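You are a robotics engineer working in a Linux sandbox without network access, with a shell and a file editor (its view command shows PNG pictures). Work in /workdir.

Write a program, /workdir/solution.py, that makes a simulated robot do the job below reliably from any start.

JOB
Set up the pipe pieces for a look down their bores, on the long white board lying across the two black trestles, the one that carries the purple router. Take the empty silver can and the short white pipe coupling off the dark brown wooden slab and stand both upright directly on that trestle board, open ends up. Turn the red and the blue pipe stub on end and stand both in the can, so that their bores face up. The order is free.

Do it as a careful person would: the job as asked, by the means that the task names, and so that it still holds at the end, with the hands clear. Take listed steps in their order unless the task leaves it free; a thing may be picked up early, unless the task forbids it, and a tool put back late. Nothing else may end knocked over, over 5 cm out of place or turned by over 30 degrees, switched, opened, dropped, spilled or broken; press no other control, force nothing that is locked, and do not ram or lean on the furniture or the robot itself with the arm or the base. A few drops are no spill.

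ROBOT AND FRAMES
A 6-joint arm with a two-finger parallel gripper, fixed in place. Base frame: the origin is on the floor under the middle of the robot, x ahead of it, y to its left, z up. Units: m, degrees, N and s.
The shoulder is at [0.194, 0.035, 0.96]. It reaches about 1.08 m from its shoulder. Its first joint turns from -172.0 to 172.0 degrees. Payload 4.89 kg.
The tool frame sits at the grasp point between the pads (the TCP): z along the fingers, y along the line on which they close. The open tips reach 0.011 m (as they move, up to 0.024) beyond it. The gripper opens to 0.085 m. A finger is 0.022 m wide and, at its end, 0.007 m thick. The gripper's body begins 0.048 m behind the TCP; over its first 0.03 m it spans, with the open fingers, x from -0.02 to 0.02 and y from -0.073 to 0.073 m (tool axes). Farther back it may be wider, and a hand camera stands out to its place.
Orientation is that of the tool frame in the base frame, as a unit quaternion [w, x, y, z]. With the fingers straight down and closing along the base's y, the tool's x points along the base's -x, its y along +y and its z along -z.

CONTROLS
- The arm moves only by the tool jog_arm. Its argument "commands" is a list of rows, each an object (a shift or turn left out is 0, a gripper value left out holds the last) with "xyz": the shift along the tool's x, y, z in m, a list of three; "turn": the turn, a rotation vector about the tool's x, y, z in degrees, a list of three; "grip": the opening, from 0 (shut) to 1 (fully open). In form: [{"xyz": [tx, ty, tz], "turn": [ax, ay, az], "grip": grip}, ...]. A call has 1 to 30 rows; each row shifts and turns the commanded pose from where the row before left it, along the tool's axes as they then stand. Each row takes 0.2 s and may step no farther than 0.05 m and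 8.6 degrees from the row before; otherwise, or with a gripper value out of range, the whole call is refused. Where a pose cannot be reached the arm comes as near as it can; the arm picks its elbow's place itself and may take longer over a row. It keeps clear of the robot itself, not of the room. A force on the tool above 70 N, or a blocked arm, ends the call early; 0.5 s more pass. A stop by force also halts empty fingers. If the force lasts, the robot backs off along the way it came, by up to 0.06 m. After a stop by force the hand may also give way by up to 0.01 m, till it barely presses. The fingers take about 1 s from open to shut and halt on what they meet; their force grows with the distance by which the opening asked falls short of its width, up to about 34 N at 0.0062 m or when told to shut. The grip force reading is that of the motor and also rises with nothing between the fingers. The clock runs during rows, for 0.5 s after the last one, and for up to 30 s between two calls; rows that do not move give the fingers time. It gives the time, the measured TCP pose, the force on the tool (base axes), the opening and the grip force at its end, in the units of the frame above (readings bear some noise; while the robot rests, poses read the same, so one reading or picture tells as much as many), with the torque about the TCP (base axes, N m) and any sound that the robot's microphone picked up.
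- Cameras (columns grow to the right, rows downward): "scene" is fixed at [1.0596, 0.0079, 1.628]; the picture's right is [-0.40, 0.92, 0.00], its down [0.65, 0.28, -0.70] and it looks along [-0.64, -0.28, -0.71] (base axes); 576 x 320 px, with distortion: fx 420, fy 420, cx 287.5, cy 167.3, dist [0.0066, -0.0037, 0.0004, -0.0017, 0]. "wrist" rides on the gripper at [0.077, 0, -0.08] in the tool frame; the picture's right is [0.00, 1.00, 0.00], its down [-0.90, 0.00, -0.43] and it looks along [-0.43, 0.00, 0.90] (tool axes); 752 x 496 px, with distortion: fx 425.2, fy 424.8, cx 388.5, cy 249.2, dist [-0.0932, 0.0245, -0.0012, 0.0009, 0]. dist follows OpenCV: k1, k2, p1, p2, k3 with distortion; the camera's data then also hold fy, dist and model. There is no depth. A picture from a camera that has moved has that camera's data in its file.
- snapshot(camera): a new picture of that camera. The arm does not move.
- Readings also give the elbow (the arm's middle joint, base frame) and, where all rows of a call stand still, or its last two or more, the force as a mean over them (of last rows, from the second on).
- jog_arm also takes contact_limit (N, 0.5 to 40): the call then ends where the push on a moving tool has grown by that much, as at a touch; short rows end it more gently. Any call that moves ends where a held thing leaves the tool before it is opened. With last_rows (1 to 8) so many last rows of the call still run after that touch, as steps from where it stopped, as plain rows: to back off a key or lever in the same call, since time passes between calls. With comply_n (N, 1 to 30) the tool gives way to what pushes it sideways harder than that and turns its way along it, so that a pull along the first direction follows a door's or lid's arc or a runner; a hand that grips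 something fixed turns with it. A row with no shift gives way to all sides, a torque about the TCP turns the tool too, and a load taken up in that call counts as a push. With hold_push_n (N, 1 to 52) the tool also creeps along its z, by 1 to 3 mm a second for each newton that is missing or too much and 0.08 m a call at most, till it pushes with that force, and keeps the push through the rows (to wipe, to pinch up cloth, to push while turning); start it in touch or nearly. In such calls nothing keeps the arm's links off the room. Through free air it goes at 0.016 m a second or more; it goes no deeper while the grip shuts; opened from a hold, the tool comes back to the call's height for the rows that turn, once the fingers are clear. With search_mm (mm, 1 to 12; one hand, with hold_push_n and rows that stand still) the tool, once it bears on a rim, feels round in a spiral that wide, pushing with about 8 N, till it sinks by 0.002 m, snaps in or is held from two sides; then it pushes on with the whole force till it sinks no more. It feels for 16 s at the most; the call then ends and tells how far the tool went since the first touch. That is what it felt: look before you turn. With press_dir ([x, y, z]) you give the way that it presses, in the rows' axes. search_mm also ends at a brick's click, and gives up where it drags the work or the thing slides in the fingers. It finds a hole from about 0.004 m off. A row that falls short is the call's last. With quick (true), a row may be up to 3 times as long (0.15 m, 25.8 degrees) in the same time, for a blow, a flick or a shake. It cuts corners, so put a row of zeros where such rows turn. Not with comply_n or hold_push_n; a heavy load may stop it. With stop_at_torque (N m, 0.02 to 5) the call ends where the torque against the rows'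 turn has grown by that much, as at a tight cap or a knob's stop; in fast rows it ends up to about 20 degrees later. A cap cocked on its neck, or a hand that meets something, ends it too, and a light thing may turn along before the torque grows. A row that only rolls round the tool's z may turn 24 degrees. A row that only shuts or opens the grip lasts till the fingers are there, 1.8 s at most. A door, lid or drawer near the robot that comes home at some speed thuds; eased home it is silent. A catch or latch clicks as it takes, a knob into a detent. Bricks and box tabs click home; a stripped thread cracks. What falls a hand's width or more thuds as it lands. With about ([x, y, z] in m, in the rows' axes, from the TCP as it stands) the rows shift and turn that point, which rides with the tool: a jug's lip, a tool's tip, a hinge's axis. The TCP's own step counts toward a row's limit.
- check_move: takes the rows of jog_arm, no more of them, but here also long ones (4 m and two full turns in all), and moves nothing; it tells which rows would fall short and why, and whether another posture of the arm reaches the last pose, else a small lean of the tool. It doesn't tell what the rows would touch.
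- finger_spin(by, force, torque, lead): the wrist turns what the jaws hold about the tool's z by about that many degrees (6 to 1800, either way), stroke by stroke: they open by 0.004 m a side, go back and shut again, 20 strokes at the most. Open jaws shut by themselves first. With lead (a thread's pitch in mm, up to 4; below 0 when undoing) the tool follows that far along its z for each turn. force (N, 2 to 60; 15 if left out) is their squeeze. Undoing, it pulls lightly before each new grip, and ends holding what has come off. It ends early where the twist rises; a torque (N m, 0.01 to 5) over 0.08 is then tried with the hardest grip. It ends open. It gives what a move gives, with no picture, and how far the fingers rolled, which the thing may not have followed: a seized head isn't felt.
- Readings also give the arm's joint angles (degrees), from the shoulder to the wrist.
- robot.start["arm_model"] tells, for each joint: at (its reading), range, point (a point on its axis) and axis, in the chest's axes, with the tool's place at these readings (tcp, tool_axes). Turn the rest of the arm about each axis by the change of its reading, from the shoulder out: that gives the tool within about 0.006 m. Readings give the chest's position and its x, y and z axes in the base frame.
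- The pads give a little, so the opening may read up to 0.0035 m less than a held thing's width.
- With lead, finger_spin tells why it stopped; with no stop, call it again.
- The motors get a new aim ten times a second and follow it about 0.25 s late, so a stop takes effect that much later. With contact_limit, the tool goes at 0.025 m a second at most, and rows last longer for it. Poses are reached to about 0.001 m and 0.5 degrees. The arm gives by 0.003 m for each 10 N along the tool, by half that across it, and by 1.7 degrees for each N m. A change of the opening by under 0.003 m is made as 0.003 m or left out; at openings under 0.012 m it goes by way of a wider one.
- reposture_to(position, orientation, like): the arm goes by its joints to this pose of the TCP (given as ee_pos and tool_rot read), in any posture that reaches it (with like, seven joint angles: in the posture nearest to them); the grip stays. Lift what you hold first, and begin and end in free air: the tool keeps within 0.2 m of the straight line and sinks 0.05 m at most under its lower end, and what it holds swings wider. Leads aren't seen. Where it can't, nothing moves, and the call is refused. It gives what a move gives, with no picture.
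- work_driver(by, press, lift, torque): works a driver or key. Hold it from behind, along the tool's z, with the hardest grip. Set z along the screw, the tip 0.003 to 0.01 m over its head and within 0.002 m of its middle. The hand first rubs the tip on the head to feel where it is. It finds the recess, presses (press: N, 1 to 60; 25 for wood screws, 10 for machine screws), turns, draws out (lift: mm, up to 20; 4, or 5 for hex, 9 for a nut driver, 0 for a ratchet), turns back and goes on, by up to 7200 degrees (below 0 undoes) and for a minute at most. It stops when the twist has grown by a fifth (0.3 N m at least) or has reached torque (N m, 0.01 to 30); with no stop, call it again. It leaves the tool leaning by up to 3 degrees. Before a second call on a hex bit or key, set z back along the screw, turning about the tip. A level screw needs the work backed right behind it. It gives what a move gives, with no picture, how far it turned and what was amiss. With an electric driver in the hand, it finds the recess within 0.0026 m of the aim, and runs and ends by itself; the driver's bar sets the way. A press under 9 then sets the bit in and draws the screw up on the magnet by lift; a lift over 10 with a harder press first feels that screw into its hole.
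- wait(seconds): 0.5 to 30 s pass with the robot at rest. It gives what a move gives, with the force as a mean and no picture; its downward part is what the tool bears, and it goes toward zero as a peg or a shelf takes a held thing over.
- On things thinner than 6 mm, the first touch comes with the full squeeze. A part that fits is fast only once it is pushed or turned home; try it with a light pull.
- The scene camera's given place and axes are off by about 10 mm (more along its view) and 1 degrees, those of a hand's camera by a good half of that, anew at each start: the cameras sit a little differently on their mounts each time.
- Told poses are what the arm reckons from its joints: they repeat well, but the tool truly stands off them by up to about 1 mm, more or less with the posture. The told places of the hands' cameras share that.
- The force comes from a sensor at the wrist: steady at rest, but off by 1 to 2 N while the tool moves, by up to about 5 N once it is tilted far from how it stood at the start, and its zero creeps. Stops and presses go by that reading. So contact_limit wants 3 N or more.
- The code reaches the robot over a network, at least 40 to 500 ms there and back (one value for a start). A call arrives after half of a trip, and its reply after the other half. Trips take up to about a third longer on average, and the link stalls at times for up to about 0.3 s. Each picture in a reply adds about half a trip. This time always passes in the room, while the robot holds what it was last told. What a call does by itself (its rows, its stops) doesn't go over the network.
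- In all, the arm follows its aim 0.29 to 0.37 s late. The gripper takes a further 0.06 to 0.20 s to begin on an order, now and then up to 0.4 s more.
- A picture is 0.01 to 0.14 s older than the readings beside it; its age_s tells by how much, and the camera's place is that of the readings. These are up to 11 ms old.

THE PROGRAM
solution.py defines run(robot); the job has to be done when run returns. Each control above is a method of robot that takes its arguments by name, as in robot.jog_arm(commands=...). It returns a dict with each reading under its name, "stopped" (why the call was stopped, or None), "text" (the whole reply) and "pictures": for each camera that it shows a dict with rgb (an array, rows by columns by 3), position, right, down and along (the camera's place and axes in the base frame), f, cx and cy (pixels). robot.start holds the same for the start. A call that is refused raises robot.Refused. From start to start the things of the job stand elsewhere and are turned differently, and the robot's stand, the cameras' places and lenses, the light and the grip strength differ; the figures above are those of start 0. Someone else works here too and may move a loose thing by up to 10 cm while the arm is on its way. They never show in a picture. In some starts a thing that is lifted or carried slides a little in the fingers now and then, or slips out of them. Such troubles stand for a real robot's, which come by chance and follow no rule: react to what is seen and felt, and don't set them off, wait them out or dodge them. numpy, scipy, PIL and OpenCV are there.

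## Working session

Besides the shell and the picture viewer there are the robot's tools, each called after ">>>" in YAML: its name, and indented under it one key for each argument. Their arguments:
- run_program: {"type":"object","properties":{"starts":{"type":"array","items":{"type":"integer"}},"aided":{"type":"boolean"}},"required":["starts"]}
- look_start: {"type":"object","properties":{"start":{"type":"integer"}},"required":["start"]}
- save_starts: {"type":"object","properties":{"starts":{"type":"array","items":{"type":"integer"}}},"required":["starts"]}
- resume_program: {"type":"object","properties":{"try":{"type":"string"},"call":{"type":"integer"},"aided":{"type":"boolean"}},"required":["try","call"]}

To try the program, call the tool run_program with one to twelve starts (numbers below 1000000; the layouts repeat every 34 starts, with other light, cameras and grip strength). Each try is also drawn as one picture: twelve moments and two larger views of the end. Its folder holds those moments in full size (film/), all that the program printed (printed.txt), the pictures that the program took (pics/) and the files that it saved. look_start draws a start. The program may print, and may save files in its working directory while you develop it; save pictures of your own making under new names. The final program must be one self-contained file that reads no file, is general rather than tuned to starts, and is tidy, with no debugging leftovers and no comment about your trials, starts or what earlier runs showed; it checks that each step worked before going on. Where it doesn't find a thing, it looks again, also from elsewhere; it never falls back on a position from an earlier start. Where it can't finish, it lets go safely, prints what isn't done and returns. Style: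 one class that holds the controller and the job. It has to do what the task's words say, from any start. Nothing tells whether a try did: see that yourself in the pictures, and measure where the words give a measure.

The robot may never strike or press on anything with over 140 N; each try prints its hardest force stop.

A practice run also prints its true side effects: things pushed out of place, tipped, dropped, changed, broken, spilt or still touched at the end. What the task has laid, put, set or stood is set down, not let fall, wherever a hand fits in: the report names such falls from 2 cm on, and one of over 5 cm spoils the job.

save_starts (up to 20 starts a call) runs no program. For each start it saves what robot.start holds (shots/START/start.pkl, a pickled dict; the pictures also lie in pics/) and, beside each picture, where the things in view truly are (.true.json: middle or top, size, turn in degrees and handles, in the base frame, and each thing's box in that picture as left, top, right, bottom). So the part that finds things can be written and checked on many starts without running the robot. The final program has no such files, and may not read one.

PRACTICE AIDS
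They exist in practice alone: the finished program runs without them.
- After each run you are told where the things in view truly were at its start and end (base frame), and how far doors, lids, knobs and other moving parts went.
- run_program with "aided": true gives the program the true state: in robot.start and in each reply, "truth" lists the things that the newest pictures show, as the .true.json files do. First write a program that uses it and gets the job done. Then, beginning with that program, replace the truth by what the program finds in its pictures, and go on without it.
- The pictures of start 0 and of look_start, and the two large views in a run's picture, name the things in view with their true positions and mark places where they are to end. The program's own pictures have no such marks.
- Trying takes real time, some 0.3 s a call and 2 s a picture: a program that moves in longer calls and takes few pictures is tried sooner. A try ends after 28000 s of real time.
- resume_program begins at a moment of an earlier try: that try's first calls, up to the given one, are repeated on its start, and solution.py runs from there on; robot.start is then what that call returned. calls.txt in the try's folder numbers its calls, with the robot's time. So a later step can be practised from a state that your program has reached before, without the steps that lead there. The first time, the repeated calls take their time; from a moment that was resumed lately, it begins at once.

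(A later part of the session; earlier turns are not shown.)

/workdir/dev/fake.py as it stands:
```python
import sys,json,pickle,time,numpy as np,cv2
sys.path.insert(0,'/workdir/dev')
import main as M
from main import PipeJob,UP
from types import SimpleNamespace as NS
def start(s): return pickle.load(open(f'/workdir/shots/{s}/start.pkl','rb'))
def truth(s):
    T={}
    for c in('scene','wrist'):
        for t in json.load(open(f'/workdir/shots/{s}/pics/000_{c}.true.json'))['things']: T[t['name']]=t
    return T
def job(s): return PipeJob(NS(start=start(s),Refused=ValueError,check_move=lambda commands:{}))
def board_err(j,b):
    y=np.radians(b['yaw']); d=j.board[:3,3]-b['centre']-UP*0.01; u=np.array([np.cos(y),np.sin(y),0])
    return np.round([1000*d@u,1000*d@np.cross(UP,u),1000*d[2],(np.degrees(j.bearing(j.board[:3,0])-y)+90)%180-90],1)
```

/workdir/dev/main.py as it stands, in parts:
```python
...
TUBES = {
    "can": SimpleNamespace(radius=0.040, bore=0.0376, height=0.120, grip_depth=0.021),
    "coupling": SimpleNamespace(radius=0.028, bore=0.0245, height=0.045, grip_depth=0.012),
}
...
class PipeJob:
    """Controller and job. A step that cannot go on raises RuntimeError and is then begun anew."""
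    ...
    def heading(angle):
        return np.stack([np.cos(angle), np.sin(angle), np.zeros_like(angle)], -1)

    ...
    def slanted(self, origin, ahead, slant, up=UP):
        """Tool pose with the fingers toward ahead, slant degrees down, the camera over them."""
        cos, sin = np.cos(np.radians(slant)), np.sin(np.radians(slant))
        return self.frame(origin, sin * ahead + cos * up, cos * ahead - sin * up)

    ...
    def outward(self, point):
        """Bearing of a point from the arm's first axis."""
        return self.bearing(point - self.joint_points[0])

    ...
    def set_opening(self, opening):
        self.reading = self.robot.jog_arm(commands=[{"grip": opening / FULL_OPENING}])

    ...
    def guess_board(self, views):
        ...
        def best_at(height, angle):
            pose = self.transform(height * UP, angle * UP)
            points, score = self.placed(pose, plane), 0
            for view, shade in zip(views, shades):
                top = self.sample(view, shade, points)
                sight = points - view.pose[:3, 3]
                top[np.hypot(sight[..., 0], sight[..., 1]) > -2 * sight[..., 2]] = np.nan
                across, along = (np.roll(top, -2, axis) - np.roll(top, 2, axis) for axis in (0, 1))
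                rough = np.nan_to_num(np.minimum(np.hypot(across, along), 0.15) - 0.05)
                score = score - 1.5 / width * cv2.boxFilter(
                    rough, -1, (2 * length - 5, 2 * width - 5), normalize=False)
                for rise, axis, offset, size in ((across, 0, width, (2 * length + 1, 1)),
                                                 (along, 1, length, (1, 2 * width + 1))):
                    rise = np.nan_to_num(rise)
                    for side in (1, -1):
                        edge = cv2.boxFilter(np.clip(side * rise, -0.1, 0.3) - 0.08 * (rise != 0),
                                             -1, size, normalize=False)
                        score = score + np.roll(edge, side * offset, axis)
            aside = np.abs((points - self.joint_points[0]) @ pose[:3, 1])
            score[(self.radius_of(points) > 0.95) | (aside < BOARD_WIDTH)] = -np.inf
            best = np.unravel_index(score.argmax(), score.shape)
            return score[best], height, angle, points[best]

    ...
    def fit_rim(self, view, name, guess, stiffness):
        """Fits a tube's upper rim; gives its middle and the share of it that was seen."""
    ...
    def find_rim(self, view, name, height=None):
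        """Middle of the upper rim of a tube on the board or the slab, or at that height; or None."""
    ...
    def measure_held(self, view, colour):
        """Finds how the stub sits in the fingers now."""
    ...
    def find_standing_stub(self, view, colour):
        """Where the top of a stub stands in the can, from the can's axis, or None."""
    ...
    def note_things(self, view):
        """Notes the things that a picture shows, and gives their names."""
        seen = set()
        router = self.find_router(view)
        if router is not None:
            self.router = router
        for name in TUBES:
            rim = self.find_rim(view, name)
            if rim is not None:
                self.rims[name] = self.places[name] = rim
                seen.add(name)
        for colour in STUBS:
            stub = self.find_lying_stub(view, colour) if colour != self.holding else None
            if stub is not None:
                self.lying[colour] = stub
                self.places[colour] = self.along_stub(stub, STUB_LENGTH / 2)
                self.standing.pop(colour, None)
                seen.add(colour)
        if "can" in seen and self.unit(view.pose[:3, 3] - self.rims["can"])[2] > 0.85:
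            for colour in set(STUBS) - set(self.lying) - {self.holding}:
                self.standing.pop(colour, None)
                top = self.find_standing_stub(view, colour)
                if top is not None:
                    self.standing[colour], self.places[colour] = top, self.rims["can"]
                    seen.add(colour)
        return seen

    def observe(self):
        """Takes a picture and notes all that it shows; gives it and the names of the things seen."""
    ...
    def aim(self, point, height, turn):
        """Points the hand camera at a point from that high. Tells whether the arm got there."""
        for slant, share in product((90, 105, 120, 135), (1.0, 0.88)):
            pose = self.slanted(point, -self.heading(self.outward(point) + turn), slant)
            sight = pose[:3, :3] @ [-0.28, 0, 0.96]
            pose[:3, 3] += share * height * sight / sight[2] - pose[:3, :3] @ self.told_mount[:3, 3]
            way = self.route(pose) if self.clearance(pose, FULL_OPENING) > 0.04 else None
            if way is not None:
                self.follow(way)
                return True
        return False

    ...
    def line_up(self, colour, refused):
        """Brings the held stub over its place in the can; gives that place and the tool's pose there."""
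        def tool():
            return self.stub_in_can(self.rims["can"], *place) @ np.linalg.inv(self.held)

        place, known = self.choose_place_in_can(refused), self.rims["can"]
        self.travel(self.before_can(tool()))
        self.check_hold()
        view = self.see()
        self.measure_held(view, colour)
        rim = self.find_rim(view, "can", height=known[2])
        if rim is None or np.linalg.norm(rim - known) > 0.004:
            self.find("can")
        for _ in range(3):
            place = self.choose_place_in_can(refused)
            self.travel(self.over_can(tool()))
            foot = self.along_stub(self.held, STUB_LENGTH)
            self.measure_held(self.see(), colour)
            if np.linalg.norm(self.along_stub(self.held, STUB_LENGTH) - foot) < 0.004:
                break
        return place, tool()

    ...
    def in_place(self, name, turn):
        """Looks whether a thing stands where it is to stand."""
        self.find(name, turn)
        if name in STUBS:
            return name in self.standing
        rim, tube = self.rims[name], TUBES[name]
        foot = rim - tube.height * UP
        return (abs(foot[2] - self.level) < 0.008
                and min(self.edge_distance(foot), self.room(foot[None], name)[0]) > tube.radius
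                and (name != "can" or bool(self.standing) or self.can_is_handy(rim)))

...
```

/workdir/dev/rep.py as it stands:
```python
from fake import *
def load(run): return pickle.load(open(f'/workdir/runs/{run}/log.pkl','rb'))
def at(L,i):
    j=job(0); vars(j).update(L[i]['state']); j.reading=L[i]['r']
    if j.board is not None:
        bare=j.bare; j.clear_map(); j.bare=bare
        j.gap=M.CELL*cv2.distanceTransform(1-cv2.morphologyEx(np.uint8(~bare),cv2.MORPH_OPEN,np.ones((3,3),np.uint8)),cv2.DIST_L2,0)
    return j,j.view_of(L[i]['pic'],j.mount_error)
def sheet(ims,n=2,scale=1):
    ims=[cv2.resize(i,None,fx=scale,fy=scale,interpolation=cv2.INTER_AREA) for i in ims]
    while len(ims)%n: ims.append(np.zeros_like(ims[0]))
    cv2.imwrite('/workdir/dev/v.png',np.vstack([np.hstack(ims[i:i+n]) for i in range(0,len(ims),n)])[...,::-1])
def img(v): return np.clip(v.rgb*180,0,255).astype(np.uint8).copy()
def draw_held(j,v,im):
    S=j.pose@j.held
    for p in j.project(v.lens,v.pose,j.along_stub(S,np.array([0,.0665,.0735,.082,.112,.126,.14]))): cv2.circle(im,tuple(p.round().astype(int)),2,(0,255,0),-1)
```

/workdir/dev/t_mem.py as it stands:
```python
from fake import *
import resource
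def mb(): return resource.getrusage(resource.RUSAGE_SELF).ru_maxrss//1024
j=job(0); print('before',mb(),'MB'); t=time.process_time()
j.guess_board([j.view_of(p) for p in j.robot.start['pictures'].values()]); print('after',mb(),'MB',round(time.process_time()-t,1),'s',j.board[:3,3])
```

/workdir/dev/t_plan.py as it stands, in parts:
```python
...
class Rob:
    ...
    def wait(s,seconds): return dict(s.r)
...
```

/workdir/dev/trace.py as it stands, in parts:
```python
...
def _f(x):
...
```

```bash
cd /workdir/dev; export OMP_NUM_THREADS=1 OPENBLAS_NUM_THREADS=1; sed -i 's/return score\[best\], height, angle, points\[best\]$/return score[best], height, angle, points[best].copy()/' main.py; python t_mem.py
cat > t_mem2.py <<'EOF'
from rep import *
import resource
def mb(): return resource.getrusage(resource.RUSAGE_SELF).ru_maxrss//1024
L=load('012_start255'); print(mb())
for i in range(4,len(L)):
    j,v=at(L,i); t=time.process_time(); j.note_things(v)
    if j.held is not None: j.measure_held(v,j.holding)
print(mb(),time.process_time()-t)
EOF
python t_mem2.py; cut -c1-200 ../runs/012_start255/trace.txt | sed -n '5,200p'
```

```text
before 92 MB
after 129 MB 6.6 s [0.58131413 0.031207   0.79      ]
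136
309 0.36160667600000096
13.6 map_board () True [0.6772, 0.0186, 0.8057] mount [0.0032, 0.0023, -0.0042] router [0.6317, 0.3744, 0.9307]
22.9 note_things (view)  #4 can[0.7516, -0.0954, 0.9565] coupling[0.7418, -0.1809, 0.8844] red[0.6221, -0.367, 0.8241]
22.9 in_place (can,0.0000) False 
22.9 >> move_tube (can)
27.4 note_things (view)  #5 can[0.7528, -0.0954, 0.9577] coupling[0.7437, -0.181, 0.8837]
34.9 take (can,0.0680) None w 0.0788 at [0.7531, -0.0953, 0.937]
34.9 >> carry_tube (can,[0.6742, 0.0434, 0.9047])
43.2 feel_down ([0.6742, 0.0434, 0.9047]) 0.0022 
44.4 release (0.0850) None w 0.0852 at [0.6736, 0.0434, 0.907]
46.9 carry_tube (can,[0.6742, 0.0434, 0.9047]) None 
46.9 move_tube (can) None 
48.9 note_things (view)  #6 can[0.6722, 0.0432, 0.9276] coupling[0.7412, -0.1807, 0.8839]
48.9 in_place (can,0.0000) True 
52.0 note_things (view)  #7 coupling[0.7423, -0.1815, 0.884] red[0.6204, -0.3749, 0.8147]
52.0 in_place (coupling,0.0000) False 
52.0 >> move_tube (coupling)
56.3 note_things (view)  #8 coupling[0.7675, -0.1268, 0.8835]
58.9 note_things (view)  #9 coupling[0.7711, -0.1184, 0.8832]
61.2 note_things (view)  #10 coupling[0.7709, -0.1182, 0.8833]
68.6 take (coupling,0.0440) None w 0.0516 at [0.7712, -0.1182, 0.8717]
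68.6 >> carry_tube (coupling,[0.6252, -0.1338, 0.8387])
76.9 feel_down ([0.6252, -0.1338, 0.8387]) 0.0032 
78.6 release (0.0850) None w 0.0848 at [0.6257, -0.1336, 0.8419]
81.1 carry_tube (coupling,[0.6252, -0.1338, 0.8387]) None 
81.1 move_tube (coupling) None 
83.2 note_things (view)  #11 can[0.6725, 0.0427, 0.9282] coupling[0.6243, -0.1338, 0.8536] red[0.6213, -0.3744, 0.8147]
83.2 in_place (coupling,0.0000) True 
86.6 note_things (view)  #12 red[0.622, -0.3737, 0.8147]
86.6 in_place (red,0.0000) False 
86.6 >> move_stub (red)
95.0 reach_over_stub (red) ((0.0250,45,1),0.0380) 
95.0 note_things (view)  #13 red[0.6227, -0.3733, 0.8159]
102.1 feel_down ([0.5847, -0.4221, 0.8331]) -0.0009 
104.8 take (red,0.0000) None w 0.016 at [0.5847, -0.4219, 0.8342]
109.3 >> stand_in_can (red)
109.3 measure_held (view,red) None #14 top [-0.0197, 0.0002, 0.0083] axis [0.7224, 0.0056, 0.6915]
109.3 choose_place_in_can (()) (0.0000,0.0200,0,0.0350) 
118.4 measure_held (view,red) None #15 top [-0.0193, 0.0002, 0.0081] axis [0.7159, 0.007, 0.6982]
118.4 choose_place_in_can (()) (0.0000,0.0200,0,0.0350) 
121.6 measure_held (view,red) None #16 top [-0.019, -0.0, 0.0081] axis [0.7187, 0.0044, 0.6954]
131.8 feel_down ([0.6781, 0.043, 0.9447]) 0.0002 
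133.1 release (0.0240) None w 0.0244 at [0.678, 0.0424, 0.9449]
137.4 stand_in_can (red) None 
137.4 move_stub (red) None 
141.5 note_things (view)  #17 can[0.6719, 0.043, 0.93] coupling[0.6236, -0.1332, 0.8554] red[0.018, 0.0, 0.0]
141.5 in_place (red,0.0000) True 
146.5 note_things (view)  #18 blue[0.6326, -0.5209, 0.8147]
146.5 in_place (blue,0.0000) False 
146.5 >> move_stub (blue)
151.0 reach_over_stub (blue) ((0.0480,90,1),0.0380) 
151.0 note_things (view)  #19 
158.2 feel_down ([0.6438, -0.5399, 0.8311]) -0.0001 
160.9 take (blue,0.0000) None w 0.016 at [0.6438, -0.5404, 0.833]
165.3 >> lay_down (blue)
174.9 feel_down ([0.7185, -0.4686, 0.8331]) -0.0000 
176.2 release (0.0280) None w 0.0284 at [0.7187, -0.4687, 0.8331]
178.1 lay_down (blue) None 
178.1 move_stub (blue) None 
182.8 note_things (view)  #20 blue[0.7333, -0.4532, 0.8147]
182.8 in_place (blue,0.0000) False 
182.8 >> move_stub (blue)
191.1 reach_over_stub (blue) ((0.0250,45,1),0.0380) 
191.1 note_things (view)  #21 blue[0.7342, -0.4531, 0.8147]
198.0 feel_down ([0.6906, -0.497, 0.8319]) 0.0003 
200.7 take (blue,0.0000) None w 0.016 at [0.6902, -0.4971, 0.8345]
203.0 >> stand_in_can (blue)
203.0 measure_held (view,blue) None #22 top [-0.0199, 0.0002, 0.0087] axis [0.7105, -0.0039, 0.7036]
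203.0 choose_place_in_can (()) (0.0000,-0.0120,0,0.0350) 
210.9 measure_held (view,blue) None #23 top [-0.0195, 0.0003, 0.009] axis [0.7113, -0.0046, 0.7029]
215.1 note_things (view)  #24 can[0.6718, 0.0428, 0.9297] coupling[0.6234, -0.1334, 0.8551]
215.1 choose_place_in_can (()) (0.0000,0.0200,0,0.0350) 
219.8 measure_held (view,blue) None #25 top [-0.0194, 0.0, 0.0083] axis [0.7133, -0.005, 0.7009]
222.9 feel_down ([0.6769, 0.0433, 0.9463]) 0.1378 
223.9 choose_place_in_can (((0.0000,0.0200,0,0.0350))) (0.7000,0.0200,0,0.0350) 
229.6 measure_held (view,blue) None #26 top [-0.0207, 0.0002, 0.0071] axis [0.7111, -0.0074, 0.7031]
229.6 choose_place_in_can (((0.0000,0.0200,0,0.0350))) (0.7000,0.0200,0,0.0350) 
232.8 measure_held (view,blue) None #27 top [-0.0209, 0.0005, 0.0074] axis [0.7104, -0.0065, 0.7037]
239.8 feel_down ([0.6753, 0.0458, 0.9446]) 0.0314 
243.3 choose_place_in_can (((0.0000,0.0200,0,0.0350),(0.7000,0.0200,0,0.0350))) (-0.7000,0.0200,0,0.0350) 
251.6 measure_held (view,blue) None #28 top [-0.022, 0.0, 0.0088] axis [0.71, 0.0007, 0.7042]
251.6 choose_place_in_can (((0.0000,0.0200,0,0.0350),(0.7000,0.0200,0,0.0350))) (-0.7000,0.0200,0,0.0350) 
254.7 measure_held (view,blue) None #29 top [-0.0223, 0.0001, 0.0086] axis [0.7084, -0.0009, 0.7058]
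262.3 feel_down ([0.6741, 0.0412, 0.9446]) 0.0162 
266.2 choose_place_in_can (((0.0000,0.0200,0,0.0350),(0.7000,0.0200,0,0.0350),(-0.7000,0.0200,0,0.0350))) (-1.4000,0.0200,0,0.0350) 
271.6 measure_held (view,blue) None #30 top [-0.0227, 0.0002, 0.0086] axis [0.7097, 0.0009, 0.7045]
271.6 choose_place_in_can (((0.0000,0.0200,0,0.0350),(0.7000,0.0200,0,0.0350),(-0.7000,0.0200,0,0.0350))) (1.4000,0.0200,0,0.0350) 
284.0 measure_held (view,blue) None #31 top [-0.0209, 0.0001, 0.0076] axis [0.6725, 0.0063, 0.7401]
284.0 choose_place_in_can (((0.0000,0.0200,0,0.0350),(0.7000,0.0200,0,0.0350),(-0.7000,0.0200,0,0.0350))) (-1.4000,0.0200,0,0.0350) 
295.9 measure_held (view,blue) None #32 top [-0.0202, 0.0001, 0.0068] axis [0.6661, 0.0002, 0.7459]
303.9 feel_down ([0.673, 0.038, 0.9459]) 0.0074 
305.1 release (0.0240) None w 0.0244 at [0.6728, 0.0389, 0.9533]
309.4 stand_in_can (blue) None 
309.4 move_stub (blue) None 
314.9 note_things (view)  #33 blue[-0.002, -0.017, 0.0] can[0.6717, 0.043, 0.9287] coupling[0.6234, -0.1332, 0.8552] red[-0.034, -0.0015, 0.0]
314.9 in_place (blue,0.0000) True 
318.3 note_things (view)  #34 blue[-0.002, -0.017, 0.0] can[0.672, 0.0426, 0.928] red[-0.033, -0.0045, 0.0]
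318.3 in_place (can,0.7000) True 
321.1 note_things (view)  #35 can[0.6726, 0.044, 0.9263] coupling[0.624, -0.1338, 0.8537]
321.1 in_place (coupling,0.7000) True 
323.8 note_things (view)  #36 blue[-0.002, -0.017, 0.0] can[0.6721, 0.0427, 0.928] red[-0.0325, -0.004, 0.0]
323.8 in_place (red,0.7000) True 
325.8 note_things (view)  #37 blue[-0.002, -0.017, 0.0] can[0.6722, 0.0425, 0.9278] red[-0.033, -0.004, 0.0]
325.8 in_place (blue,0.7000) True 
```

```bash
cd /workdir/dev; export OMP_NUM_THREADS=1 OPENBLAS_NUM_THREADS=1; python - <<'EOF'
from rep import *
L=load('012_start255')
ims=[]
for i in (17,23,24,33):
    j,v=at(L,i); im=img(v)
    if j.held is not None: draw_held(j,v,im)
    ims.append(im)
    if i==23: print(j.rims['can'], j.find_rim(v,'can',height=j.rims['can'][2]), j.fit_rim(v,'can',j.rims['can'],1e4))
sheet(ims)
EOF
```

```text
[0.67188916 0.04297006 0.93004525] [0.67401533 0.04327558 0.92641937] (array([0.67401525, 0.04327556, 0.9264195 ]), np.float64(0.7833333333333333))
```

View /workdir/dev/v.png

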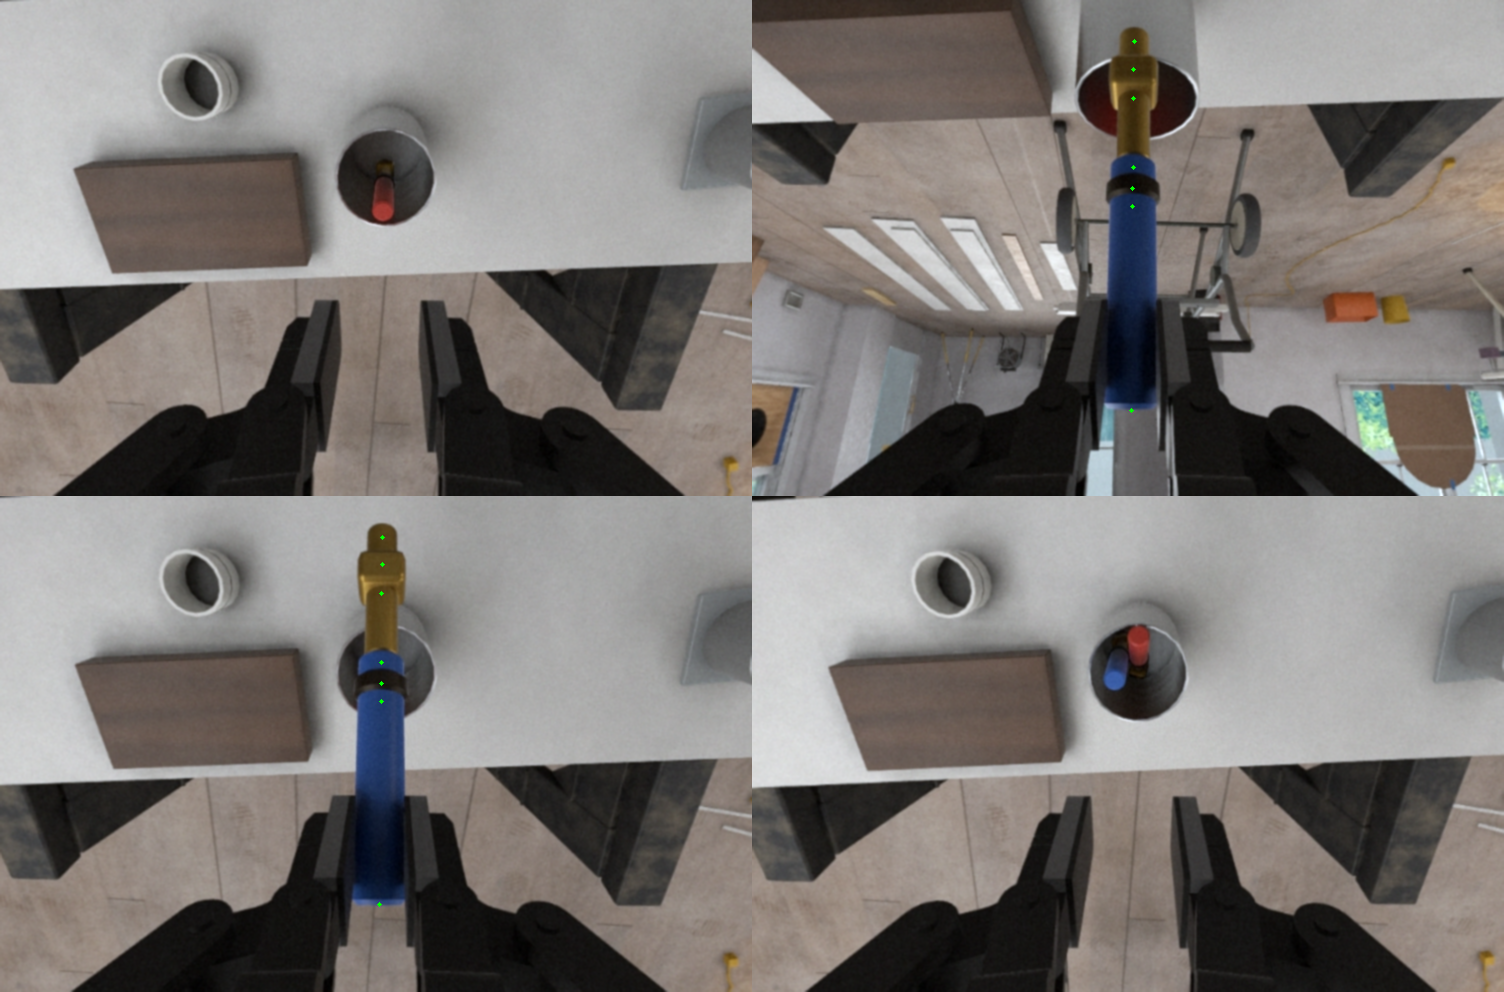

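```bash
cd /workdir; python - <<'EOF'
p='dev/main.py'; s=open(p).read()
def rep(a,b):
    global s
    assert s.count(a)==1,(s.count(a),a)
    s=s.replace(a,b)
rep('''                self.standing.pop(colour, None)
                top = self.find_standing_stub(view, colour)
                if top is not None:
                    self.standing[colour], self.places[colour] = top, self.rims["can"]
                    seen.add(colour)
''','''                top = self.find_standing_stub(view, colour)
                if top is not None:
                    self.standing[colour], self.places[colour] = top, self.rims["can"]
                    seen.add(colour)
                elif self.holding is None:      # else the held stub may merely hide it
                    self.standing.pop(colour, None)
''')
rep('''        for slant, share in product((90, 105, 120, 135), (1.0, 0.88)):
            pose = self.slanted(point, -self.heading(self.outward(point) + turn), slant)
            sight = pose[:3, :3] @ [-0.28, 0, 0.96]
''','''        aside = 0.0 if self.held is None else 0.3       # to look past a held stub
        for slant, share in product((90, 105, 120, 135), (1.0, 0.88)):
            pose = self.slanted(point, -self.heading(self.outward(point) + turn), slant)
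            sight = pose[:3, :3] @ [-0.28, aside, 0.96]
''')
rep('''        if rim is None or np.linalg.norm(rim - known) > 0.004:
''','''        if rim is None or np.linalg.norm((rim - known)[:2]) > 0.005:
''')
rep("return (abs(foot[2] - self.level) < 0.008","return (abs(foot[2] - self.level) < 0.012")
open(p,'w').write(s)
EOF
cat dev/main.py dev/trace.py > solution.py; python -c "import ast;ast.parse(open('solution.py').read())"; rm -rf runs/012_start{247,252,253,254,256,258,259,260}; grep -h -c "note_things" runs/012_start*/trace.txt; grep -h '!!' runs/012_start*/trace.txt
```

```text
20
25
0
20
```

>>> run_program:
  starts: [281,286,287,288,290,291,292,293,294,296,297,298]

```text
start 281: the program ran to its end; ended at 305 s after 162 calls; force stops 0; side effects: none; picture: runs/013_start281/film.png
truly, at the start (base frame, m): stir stick can middle [0.653, -0.095, 0.899], turned 180.0 degrees; primed board middle [0.58, 0.02, 0.799], turned -83.0 degrees; drain coupling middle [0.649, -0.21, 0.861], turned -72.0 degrees; red pipe stub middle [0.634, -0.518, 0.818], turned 162.0 degrees; blue pipe stub middle [0.705, -0.332, 0.818], turned -179.0 degrees; battery pack middle [0.54, 0.4, 1.021], turned -170.0 degrees; trim router middle [0.536, 0.399, 0.903], turned -170.0 degrees
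truly, at the end (base frame, m): stir stick can middle [0.576, 0.044, 0.869], turned 180.0 degrees; primed board middle [0.58, 0.02, 0.799], turned -83.0 degrees; drain coupling middle [0.54, -0.232, 0.831], turned -77.0 degrees; red pipe stub middle [0.594, 0.045, 0.883], turned -62.0 degrees; blue pipe stub middle [0.563, 0.043, 0.883], turned -62.0 degrees; battery pack middle [0.54, 0.4, 1.021], turned -170.0 degrees; walnut worktop sample middle [0.66, -0.15, 0.824], turned -83.0 degrees
truly, parts that move: trim router switch turns from 0 (shut) to 50 (open) degrees: -0 at the start, -0 to -0 on the way, -0 at the end
Done: can and coupling stand on the board, and both stubs stand in the can.

start 286: the program ran to its end; ended at 263 s after 147 calls; force stops 0; side effects: none; picture: runs/013_start286/film.png
truly, at the start (base frame, m): stir stick can middle [0.699, -0.205, 0.899], turned -103.0 degrees; primed board middle [0.63, -0.08, 0.799], turned -83.0 degrees; drain coupling middle [0.698, -0.326, 0.861], turned -67.0 degrees; red pipe stub middle [0.593, -0.682, 0.818], turned 53.0 degrees; blue pipe stub middle [0.791, -0.52, 0.818], turned -116.0 degrees; walnut worktop sample middle [0.71, -0.25, 0.824], turned -83.0 degrees
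truly, at the end (base frame, m): stir stick can middle [0.624, -0.056, 0.869], turned -98.0 degrees; primed board middle [0.63, -0.08, 0.799], turned -83.0 degrees; drain coupling middle [0.585, -0.303, 0.831], turned -69.0 degrees; red pipe stub middle [0.642, -0.056, 0.883], turned 35.0 degrees; blue pipe stub middle [0.61, -0.055, 0.883], turned 35.0 degrees; battery pack middle [0.59, 0.3, 1.021], turned -170.0 degrees; walnut worktop sample middle [0.71, -0.25, 0.824], turned -83.0 degrees
truly, parts that move: trim router switch turns from 0 (shut) to 50 (open) degrees: -0 at the start, -0 to -0 on the way, -0 at the end
Done: can and coupling stand on the board, and both stubs stand in the can.

start 287: the program ran to its end; ended at 214 s after 126 calls; force stops 0; side effects: none; picture: runs/013_start287/film.png
truly, at the start (base frame, m): stir stick can middle [0.678, -0.123, 0.899], turned -170.0 degrees; primed board middle [0.58, 0.02, 0.799], turned -83.0 degrees; drain coupling middle [0.654, -0.225, 0.861], turned 11.0 degrees; red pipe stub middle [0.576, -0.409, 0.818], turned 95.0 degrees; blue pipe stub middle [0.75, -0.51, 0.818], turned 45.0 degrees; battery pack middle [0.54, 0.4, 1.021], turned -170.0 degrees; trim router middle [0.536, 0.399, 0.903], turned -170.0 degrees; trim router switch middle [0.532, 0.445, 0.919], turned to -0.0 degrees (shut 0.0, open 50.0)
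truly, at the end (base frame, m): stir stick can middle [0.577, 0.045, 0.869], turned -170.0 degrees; primed board middle [0.58, 0.02, 0.799], turned -83.0 degrees; drain coupling middle [0.694, -0.335, 0.831], turned 10.0 degrees; red pipe stub middle [0.595, 0.046, 0.883], turned -54.0 degrees; blue pipe stub middle [0.563, 0.044, 0.883], turned -55.0 degrees; battery pack middle [0.54, 0.4, 1.021], turned -170.0 degrees; walnut worktop sample middle [0.66, -0.15, 0.824], turned -83.0 degrees
truly, parts that move: trim router switch turns from 0 (shut) to 50 (open) degrees: -0 at the start, -0 to -0 on the way, -0 at the end
Done: can and coupling stand on the board, and both stubs stand in the can.

start 288: the program ran to its end; ended at 250 s after 147 calls; force stops 0; side effects: none; picture: runs/013_start288/film.png
truly, at the start (base frame, m): stir stick can middle [0.703, -0.195, 0.899], turned 180.0 degrees; primed board middle [0.63, -0.08, 0.799], turned -83.0 degrees; drain coupling middle [0.717, -0.31, 0.861], turned 180.0 degrees; red pipe stub middle [0.595, -0.43, 0.818], turned 145.0 degrees; blue pipe stub middle [0.648, -0.564, 0.818], turned -31.0 degrees
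truly, at the end (base frame, m): stir stick can middle [0.624, -0.056, 0.869], turned 180.0 degrees; primed board middle [0.63, -0.08, 0.799], turned -83.0 degrees; drain coupling middle [0.582, -0.284, 0.831], turned 179.0 degrees; red pipe stub middle [0.642, -0.058, 0.883], turned -55.0 degrees; blue pipe stub middle [0.606, -0.054, 0.883], turned -55.0 degrees; battery pack middle [0.59, 0.3, 1.021], turned -170.0 degrees; walnut worktop sample middle [0.71, -0.25, 0.824], turned -83.0 degrees
truly, parts that move: trim router switch turns from 0 (shut) to 50 (open) degrees: -0 at the start, -0 to -0 on the way, -0 at the end
Done: can and coupling stand on the board, and both stubs stand in the can.

start 290: the program ran to its end; ended at 218 s after 143 calls; force stops 0; side effects: none; picture: runs/013_start290/film.png
truly, at the start (base frame, m): stir stick can middle [0.753, -0.095, 0.899], turned 180.0 degrees; primed board middle [0.68, 0.02, 0.799], turned -83.0 degrees; drain coupling middle [0.737, -0.207, 0.861], turned -160.0 degrees; red pipe stub middle [0.655, -0.351, 0.818], turned -159.0 degrees; blue pipe stub middle [0.7, -0.497, 0.818], turned 162.0 degrees
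truly, at the end (base frame, m): stir stick can middle [0.675, 0.043, 0.869], turned 179.0 degrees; primed board middle [0.68, 0.02, 0.799], turned -83.0 degrees; drain coupling middle [0.633, -0.184, 0.831], turned -160.0 degrees; red pipe stub middle [0.694, 0.044, 0.883], turned -65.0 degrees; blue pipe stub middle [0.662, 0.042, 0.883], turned -64.0 degrees; battery pack middle [0.64, 0.4, 1.021], turned -170.0 degrees; walnut worktop sample middle [0.76, -0.15, 0.824], turned -83.0 degrees
truly, parts that move: trim router switch turns from 0 (shut) to 50 (open) degrees: -0 at the start, -0 to -0 on the way, -0 at the end
Done: can and coupling stand on the board, and both stubs stand in the can.

start 291: the program ran to its end; ended at 265 s after 149 calls; force stops 0; side effects: none; picture: runs/013_start291/film.png
truly, at the start (base frame, m): stir stick can middle [0.712, -0.136, 0.899], turned 158.0 degrees; primed board middle [0.63, -0.03, 0.799], turned -83.0 degrees; drain coupling middle [0.749, -0.267, 0.861], turned 16.0 degrees; red pipe stub middle [0.586, -0.284, 0.818], turned 78.0 degrees; blue pipe stub middle [0.801, -0.485, 0.818], turned 91.0 degrees; walnut worktop sample middle [0.71, -0.2, 0.824], turned -83.0 degrees
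truly, at the end (base frame, m): stir stick can middle [0.626, -0.006, 0.869], turned 158.0 degrees; primed board middle [0.63, -0.03, 0.799], turned -83.0 degrees; drain coupling middle [0.685, -0.402, 0.831], turned 17.0 degrees; red pipe stub middle [0.643, -0.006, 0.883], turned -81.0 degrees; blue pipe stub middle [0.612, -0.006, 0.883], turned -81.0 degrees; battery pack middle [0.59, 0.35, 1.021], turned -170.0 degrees; walnut worktop sample middle [0.71, -0.2, 0.824], turned -83.0 degrees
truly, parts that move: trim router switch turns from 0 (shut) to 50 (open) degrees: -0 at the start, -0 to -0 on the way, -0 at the end
Done: can and coupling stand on the board, and both stubs stand in the can.

start 292: the program ran to its end; ended at 197 s after 127 calls; force stops 0; side effects: none; picture: runs/013_start292/film.png
truly, at the start (base frame, m): stir stick can middle [0.716, -0.108, 0.899], turned -15.0 degrees; primed board middle [0.63, 0.02, 0.799], turned -83.0 degrees; drain coupling middle [0.694, -0.217, 0.861], turned -37.0 degrees; red pipe stub middle [0.579, -0.573, 0.818], turned -106.0 degrees; blue pipe stub middle [0.625, -0.366, 0.818], turned -68.0 degrees
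truly, at the end (base frame, m): stir stick can middle [0.624, 0.046, 0.869], turned -15.0 degrees; primed board middle [0.63, 0.02, 0.799], turned -83.0 degrees; drain coupling middle [0.742, -0.332, 0.831], turned -37.0 degrees; red pipe stub middle [0.647, 0.048, 0.883], turned 171.0 degrees; blue pipe stub middle [0.61, 0.045, 0.883], turned 141.0 degrees; battery pack middle [0.59, 0.4, 1.021], turned -170.0 degrees; walnut worktop sample middle [0.71, -0.15, 0.824], turned -83.0 degrees
truly, parts that move: trim router switch turns from 0 (shut) to 50 (open) degrees: -0 at the start, -0 to -0 on the way, -0 at the end
Done: can and coupling stand on the board, and both stubs stand in the can.

start 293: the program ran to its end; ended at 184 s after 125 calls; force stops 0; side effects: none; picture: runs/013_start293/film.png
truly, at the start (base frame, m): stir stick can middle [0.69, -0.078, 0.899], turned -177.0 degrees; primed board middle [0.63, 0.02, 0.799], turned -83.0 degrees; drain coupling middle [0.704, -0.206, 0.861], turned -6.0 degrees; red pipe stub middle [0.592, -0.337, 0.818], turned 135.0 degrees; blue pipe stub middle [0.79, -0.377, 0.818], turned -70.0 degrees; battery pack middle [0.59, 0.4, 1.021], turned -170.0 degrees; walnut worktop sample middle [0.71, -0.15, 0.824], turned -83.0 degrees
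truly, at the end (base frame, m): stir stick can middle [0.624, 0.037, 0.869], turned -177.0 degrees; primed board middle [0.63, 0.02, 0.799], turned -83.0 degrees; drain coupling middle [0.579, -0.169, 0.831], turned -5.0 degrees; red pipe stub middle [0.643, 0.039, 0.883], turned -56.0 degrees; blue pipe stub middle [0.606, 0.037, 0.883], turned -55.0 degrees; walnut worktop sample middle [0.71, -0.15, 0.824], turned -83.0 degrees; battery pack middle [0.59, 0.4, 1.021], turned -170.0 degrees
Done: can and coupling stand on the board, and both stubs stand in the can.

start 294: the program ran to its end; ended at 288 s after 164 calls; force stops 0; side effects: none; picture: runs/013_start294/film.png
truly, at the start (base frame, m): stir stick can middle [0.747, -0.123, 0.899], turned 61.0 degrees; primed board middle [0.68, 0.02, 0.799], turned -83.0 degrees; drain coupling middle [0.761, -0.226, 0.861], turned 84.0 degrees; red pipe stub middle [0.787, -0.382, 0.818], turned 100.0 degrees; blue pipe stub middle [0.648, -0.495, 0.818], turned 81.0 degrees
truly, at the end (base frame, m): stir stick can middle [0.675, 0.043, 0.869], turned 61.0 degrees; primed board middle [0.68, 0.02, 0.799], turned -83.0 degrees; drain coupling middle [0.639, -0.244, 0.831], turned 85.0 degrees; red pipe stub middle [0.694, 0.043, 0.883], turned -161.0 degrees; blue pipe stub middle [0.657, 0.042, 0.883], turned -161.0 degrees; battery pack middle [0.64, 0.4, 1.021], turned -170.0 degrees; walnut worktop sample middle [0.76, -0.15, 0.824], turned -83.0 degrees
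truly, parts that move: trim router switch turns from 0 (shut) to 50 (open) degrees: -0 at the start, -0 to -0 on the way, -0 at the end
Done: can and coupling stand on the board, and both stubs stand in the can.

start 296: the program ran to its end; ended at 229 s after 127 calls; force stops 0; side effects: none; picture: runs/013_start296/film.png
truly, at the start (base frame, m): stir stick can middle [0.64, -0.107, 0.899], turned 93.0 degrees; primed board middle [0.58, 0.02, 0.799], turned -83.0 degrees; drain coupling middle [0.675, -0.23, 0.861], turned 72.0 degrees; red pipe stub middle [0.655, -0.34, 0.818], turned 14.0 degrees; blue pipe stub middle [0.53, -0.494, 0.818], turned -88.0 degrees; walnut worktop sample middle [0.66, -0.15, 0.824], turned -83.0 degrees; battery pack middle [0.54, 0.4, 1.021], turned -170.0 degrees
truly, at the end (base frame, m): stir stick can middle [0.586, 0.043, 0.869], turned 98.0 degrees; primed board middle [0.58, 0.02, 0.799], turned -83.0 degrees; drain coupling middle [0.54, -0.222, 0.831], turned 72.0 degrees; red pipe stub middle [0.608, 0.045, 0.883], turned -134.0 degrees; blue pipe stub middle [0.574, 0.041, 0.883], turned -134.0 degrees; walnut worktop sample middle [0.66, -0.15, 0.824], turned -83.0 degrees; battery pack middle [0.54, 0.4, 1.021], turned -170.0 degrees
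truly, parts that move: trim router switch turns from 0 (shut) to 50 (open) degrees: -0 at the start, -0 to -0 on the way, -0 at the end
Done: can and coupling stand on the board, and both stubs stand in the can.

start 297: the program ran to its end; ended at 218 s after 127 calls; force stops 0; side effects: none; picture: runs/013_start297/film.png
truly, at the start (base frame, m): stir stick can middle [0.774, -0.148, 0.899], turned 103.0 degrees; primed board middle [0.68, -0.03, 0.799], turned -83.0 degrees; drain coupling middle [0.758, -0.267, 0.861], turned 29.0 degrees; red pipe stub middle [0.652, -0.585, 0.818], turned -95.0 degrees; blue pipe stub middle [0.838, -0.513, 0.818], turned -100.0 degrees
truly, at the end (base frame, m): stir stick can middle [0.678, -0.006, 0.869], turned 103.0 degrees; primed board middle [0.68, -0.03, 0.799], turned -83.0 degrees; drain coupling middle [0.64, -0.282, 0.831], turned 29.0 degrees; red pipe stub middle [0.696, -0.005, 0.883], turned -127.0 degrees; blue pipe stub middle [0.664, -0.006, 0.883], turned -127.0 degrees; battery pack middle [0.64, 0.35, 1.021], turned -170.0 degrees; walnut worktop sample middle [0.76, -0.2, 0.824], turned -83.0 degrees
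truly, parts that move: trim router switch turns from 0 (shut) to 50 (open) degrees: -0 at the start, -0 to -0 on the way, -0 at the end
Done: can and coupling stand on the board, and both stubs stand in the can.

start 298: the program ran to its end; ended at 296 s after 167 calls; force stops 0; side effects: none; picture: runs/013_start298/film.png
truly, at the start (base frame, m): stir stick can middle [0.698, -0.141, 0.899], turned -114.0 degrees; primed board middle [0.63, -0.03, 0.799], turned -83.0 degrees; drain coupling middle [0.734, -0.282, 0.861], turned -171.0 degrees; red pipe stub middle [0.625, -0.637, 0.818], turned 84.0 degrees; blue pipe stub middle [0.769, -0.51, 0.818], turned 144.0 degrees; battery pack middle [0.59, 0.35, 1.021], turned -170.0 degrees
truly, at the end (base frame, m): stir stick can middle [0.627, -0.008, 0.869], turned -115.0 degrees; primed board middle [0.63, -0.03, 0.799], turned -83.0 degrees; drain coupling middle [0.584, -0.234, 0.831], turned -173.0 degrees; red pipe stub middle [0.645, -0.007, 0.883], turned 16.0 degrees; blue pipe stub middle [0.613, -0.009, 0.883], turned 14.0 degrees; battery pack middle [0.59, 0.35, 1.021], turned -170.0 degrees; walnut worktop sample middle [0.71, -0.2, 0.824], turned -83.0 degrees
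truly, parts that move: trim router switch turns from 0 (shut) to 50 (open) degrees: -0 at the start, -0 to -0 on the way, -0 at the end
Done: can and coupling stand on the board, and both stubs stand in the can.
```

```bash
cd /workdir; for d in runs/013_*; do echo "$d lay_down:$(grep -c '>> lay_down' $d/trace.txt) level:$(grep map_board $d/trace.txt | grep -o '0\.8[0-9]*\] mount' | cut -d] -f1) feel:$(grep ' feel_down' $d/trace.txt | awk '{printf "%.1f ",1000*$NF}') $(grep -h '!!' $d/trace.txt | head -3)"; done
```

```text
runs/013_start281 lay_down:2 level:0.8075 feel:1.6 2.6 -1.0 0.1 -0.8 0.2 -1.1 -0.1 -0.9 -1.0  
runs/013_start286 lay_down:1 level:0.8056 feel:4.5 2.4 -0.1 0.2 0.7 1.0 0.3 -0.6  
runs/013_start287 lay_down:0 level:0.8077 feel:0.5 1.7 -1.6 0.5 -1.4 -0.0  
runs/013_start288 lay_down:1 level:0.8076 feel:0.2 1.8 -1.2 2.0 -0.8 0.7 -0.9 -0.4  
runs/013_start290 lay_down:1 level:0.8053 feel:1.4 3.6 0.2 0.9 -0.5 0.2 0.1 -0.3  
runs/013_start291 lay_down:1 level:0.8077 feel:2.3 1.7 -0.9 0.2 -1.4 0.2 -1.0 -1.7  
runs/013_start292 lay_down:0 level:0.8072 feel:3.0 1.3 -0.4 1.9 -0.4 1.1  
runs/013_start293 lay_down:0 level:0.8074 feel:2.1 1.2 -0.5 2.5 -0.7 1.1  
runs/013_start294 lay_down:2 level:0.8065 feel:1.0 2.5 -0.4 -0.2 -0.2 1.7 -0.6 0.3 -0.2 0.6  
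runs/013_start296 lay_down:0 level:0.8082 feel:11.8 1.3 -1.6 -0.3 -1.6 -1.6  
runs/013_start297 lay_down:0 level:0.8093 feel:0.2 1.7 -2.6 -0.7 -2.6 -1.9  
runs/013_start298 lay_down:2 level:0.8073 feel:2.0 1.7 -1.0 1.1 -1.0 0.0 -1.3 -0.0 -0.6 -1.2  
```

View /workdir/runs/013_start292/film.png

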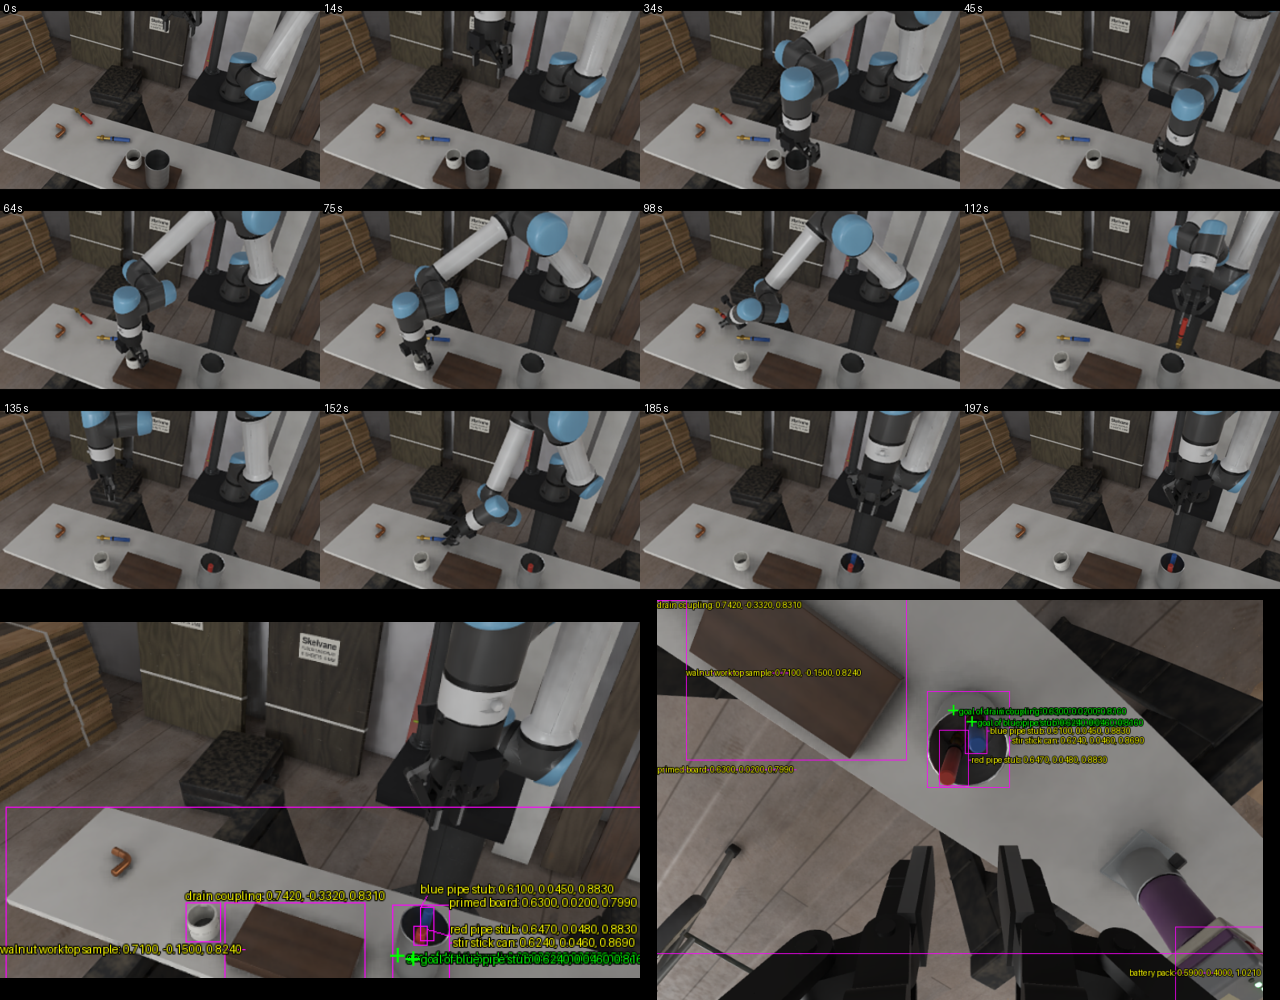

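```bash
cd /workdir; cat > dev/inject.py <<'EOF'


import os as _os, re as _re, inspect as _inspect
_N = int((_re.findall(r"start(\d+)", _os.getcwd()) or [0])[-1])
_FAULTS = [("can", "carry", 0.3), ("can", "carry", 0.55), ("can", "carry", 0.9), ("coupling", "carry", 0.35),
           ("coupling", "carry", 0.55), ("coupling", "carry", 0.9), ("red", "lift", 0.9), ("red", "travel", 0.3),
           ("red", "travel", 0.7), ("blue", "travel", 0.5), ("blue", "travel", 0.95), ("blue", "over", 0.99)]
_fault = [_FAULTS[_N % 12]]
_follow = PipeJob.follow


def _faulty(self, poses, touch=None):
    if _fault and self.holding == _fault[0][0] and poses:
        name, phase, share = _fault[0]
        stack = [f.function for f in _inspect.stack()]
        flat = np.linalg.norm((poses[-1] - self.pose)[:2, 3])
        hit = {"carry": "carry_tube" in stack and flat > 0.03, "lift": "rise" in stack,
               "travel": "line_up" in stack and flat > 0.1, "over": "line_up" in stack and flat < 0.1}[phase]
        if hit:
            _fault.pop()
            _follow(self, poses[:max(1, round(share * len(poses)))], touch)
            w = self.reading["width"]
            self.set_opening(min(w + 0.009, 0.085))
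            self.robot.wait(seconds=0.7)
            self.set_opening(w - 0.012 if name in TUBES else 0.0)
            print(self.reading["time"], "INJECTED", name, phase, share, _f(self.pose), file=_T, flush=True)
            raise RuntimeError("the held thing left the tool")
    return _follow(self, poses, touch)


PipeJob.follow = _faulty
EOF
cat dev/main.py dev/trace.py dev/inject.py > solution.py; python -c "import ast;ast.parse(open('solution.py').read())"
```

```text
(no output)
```

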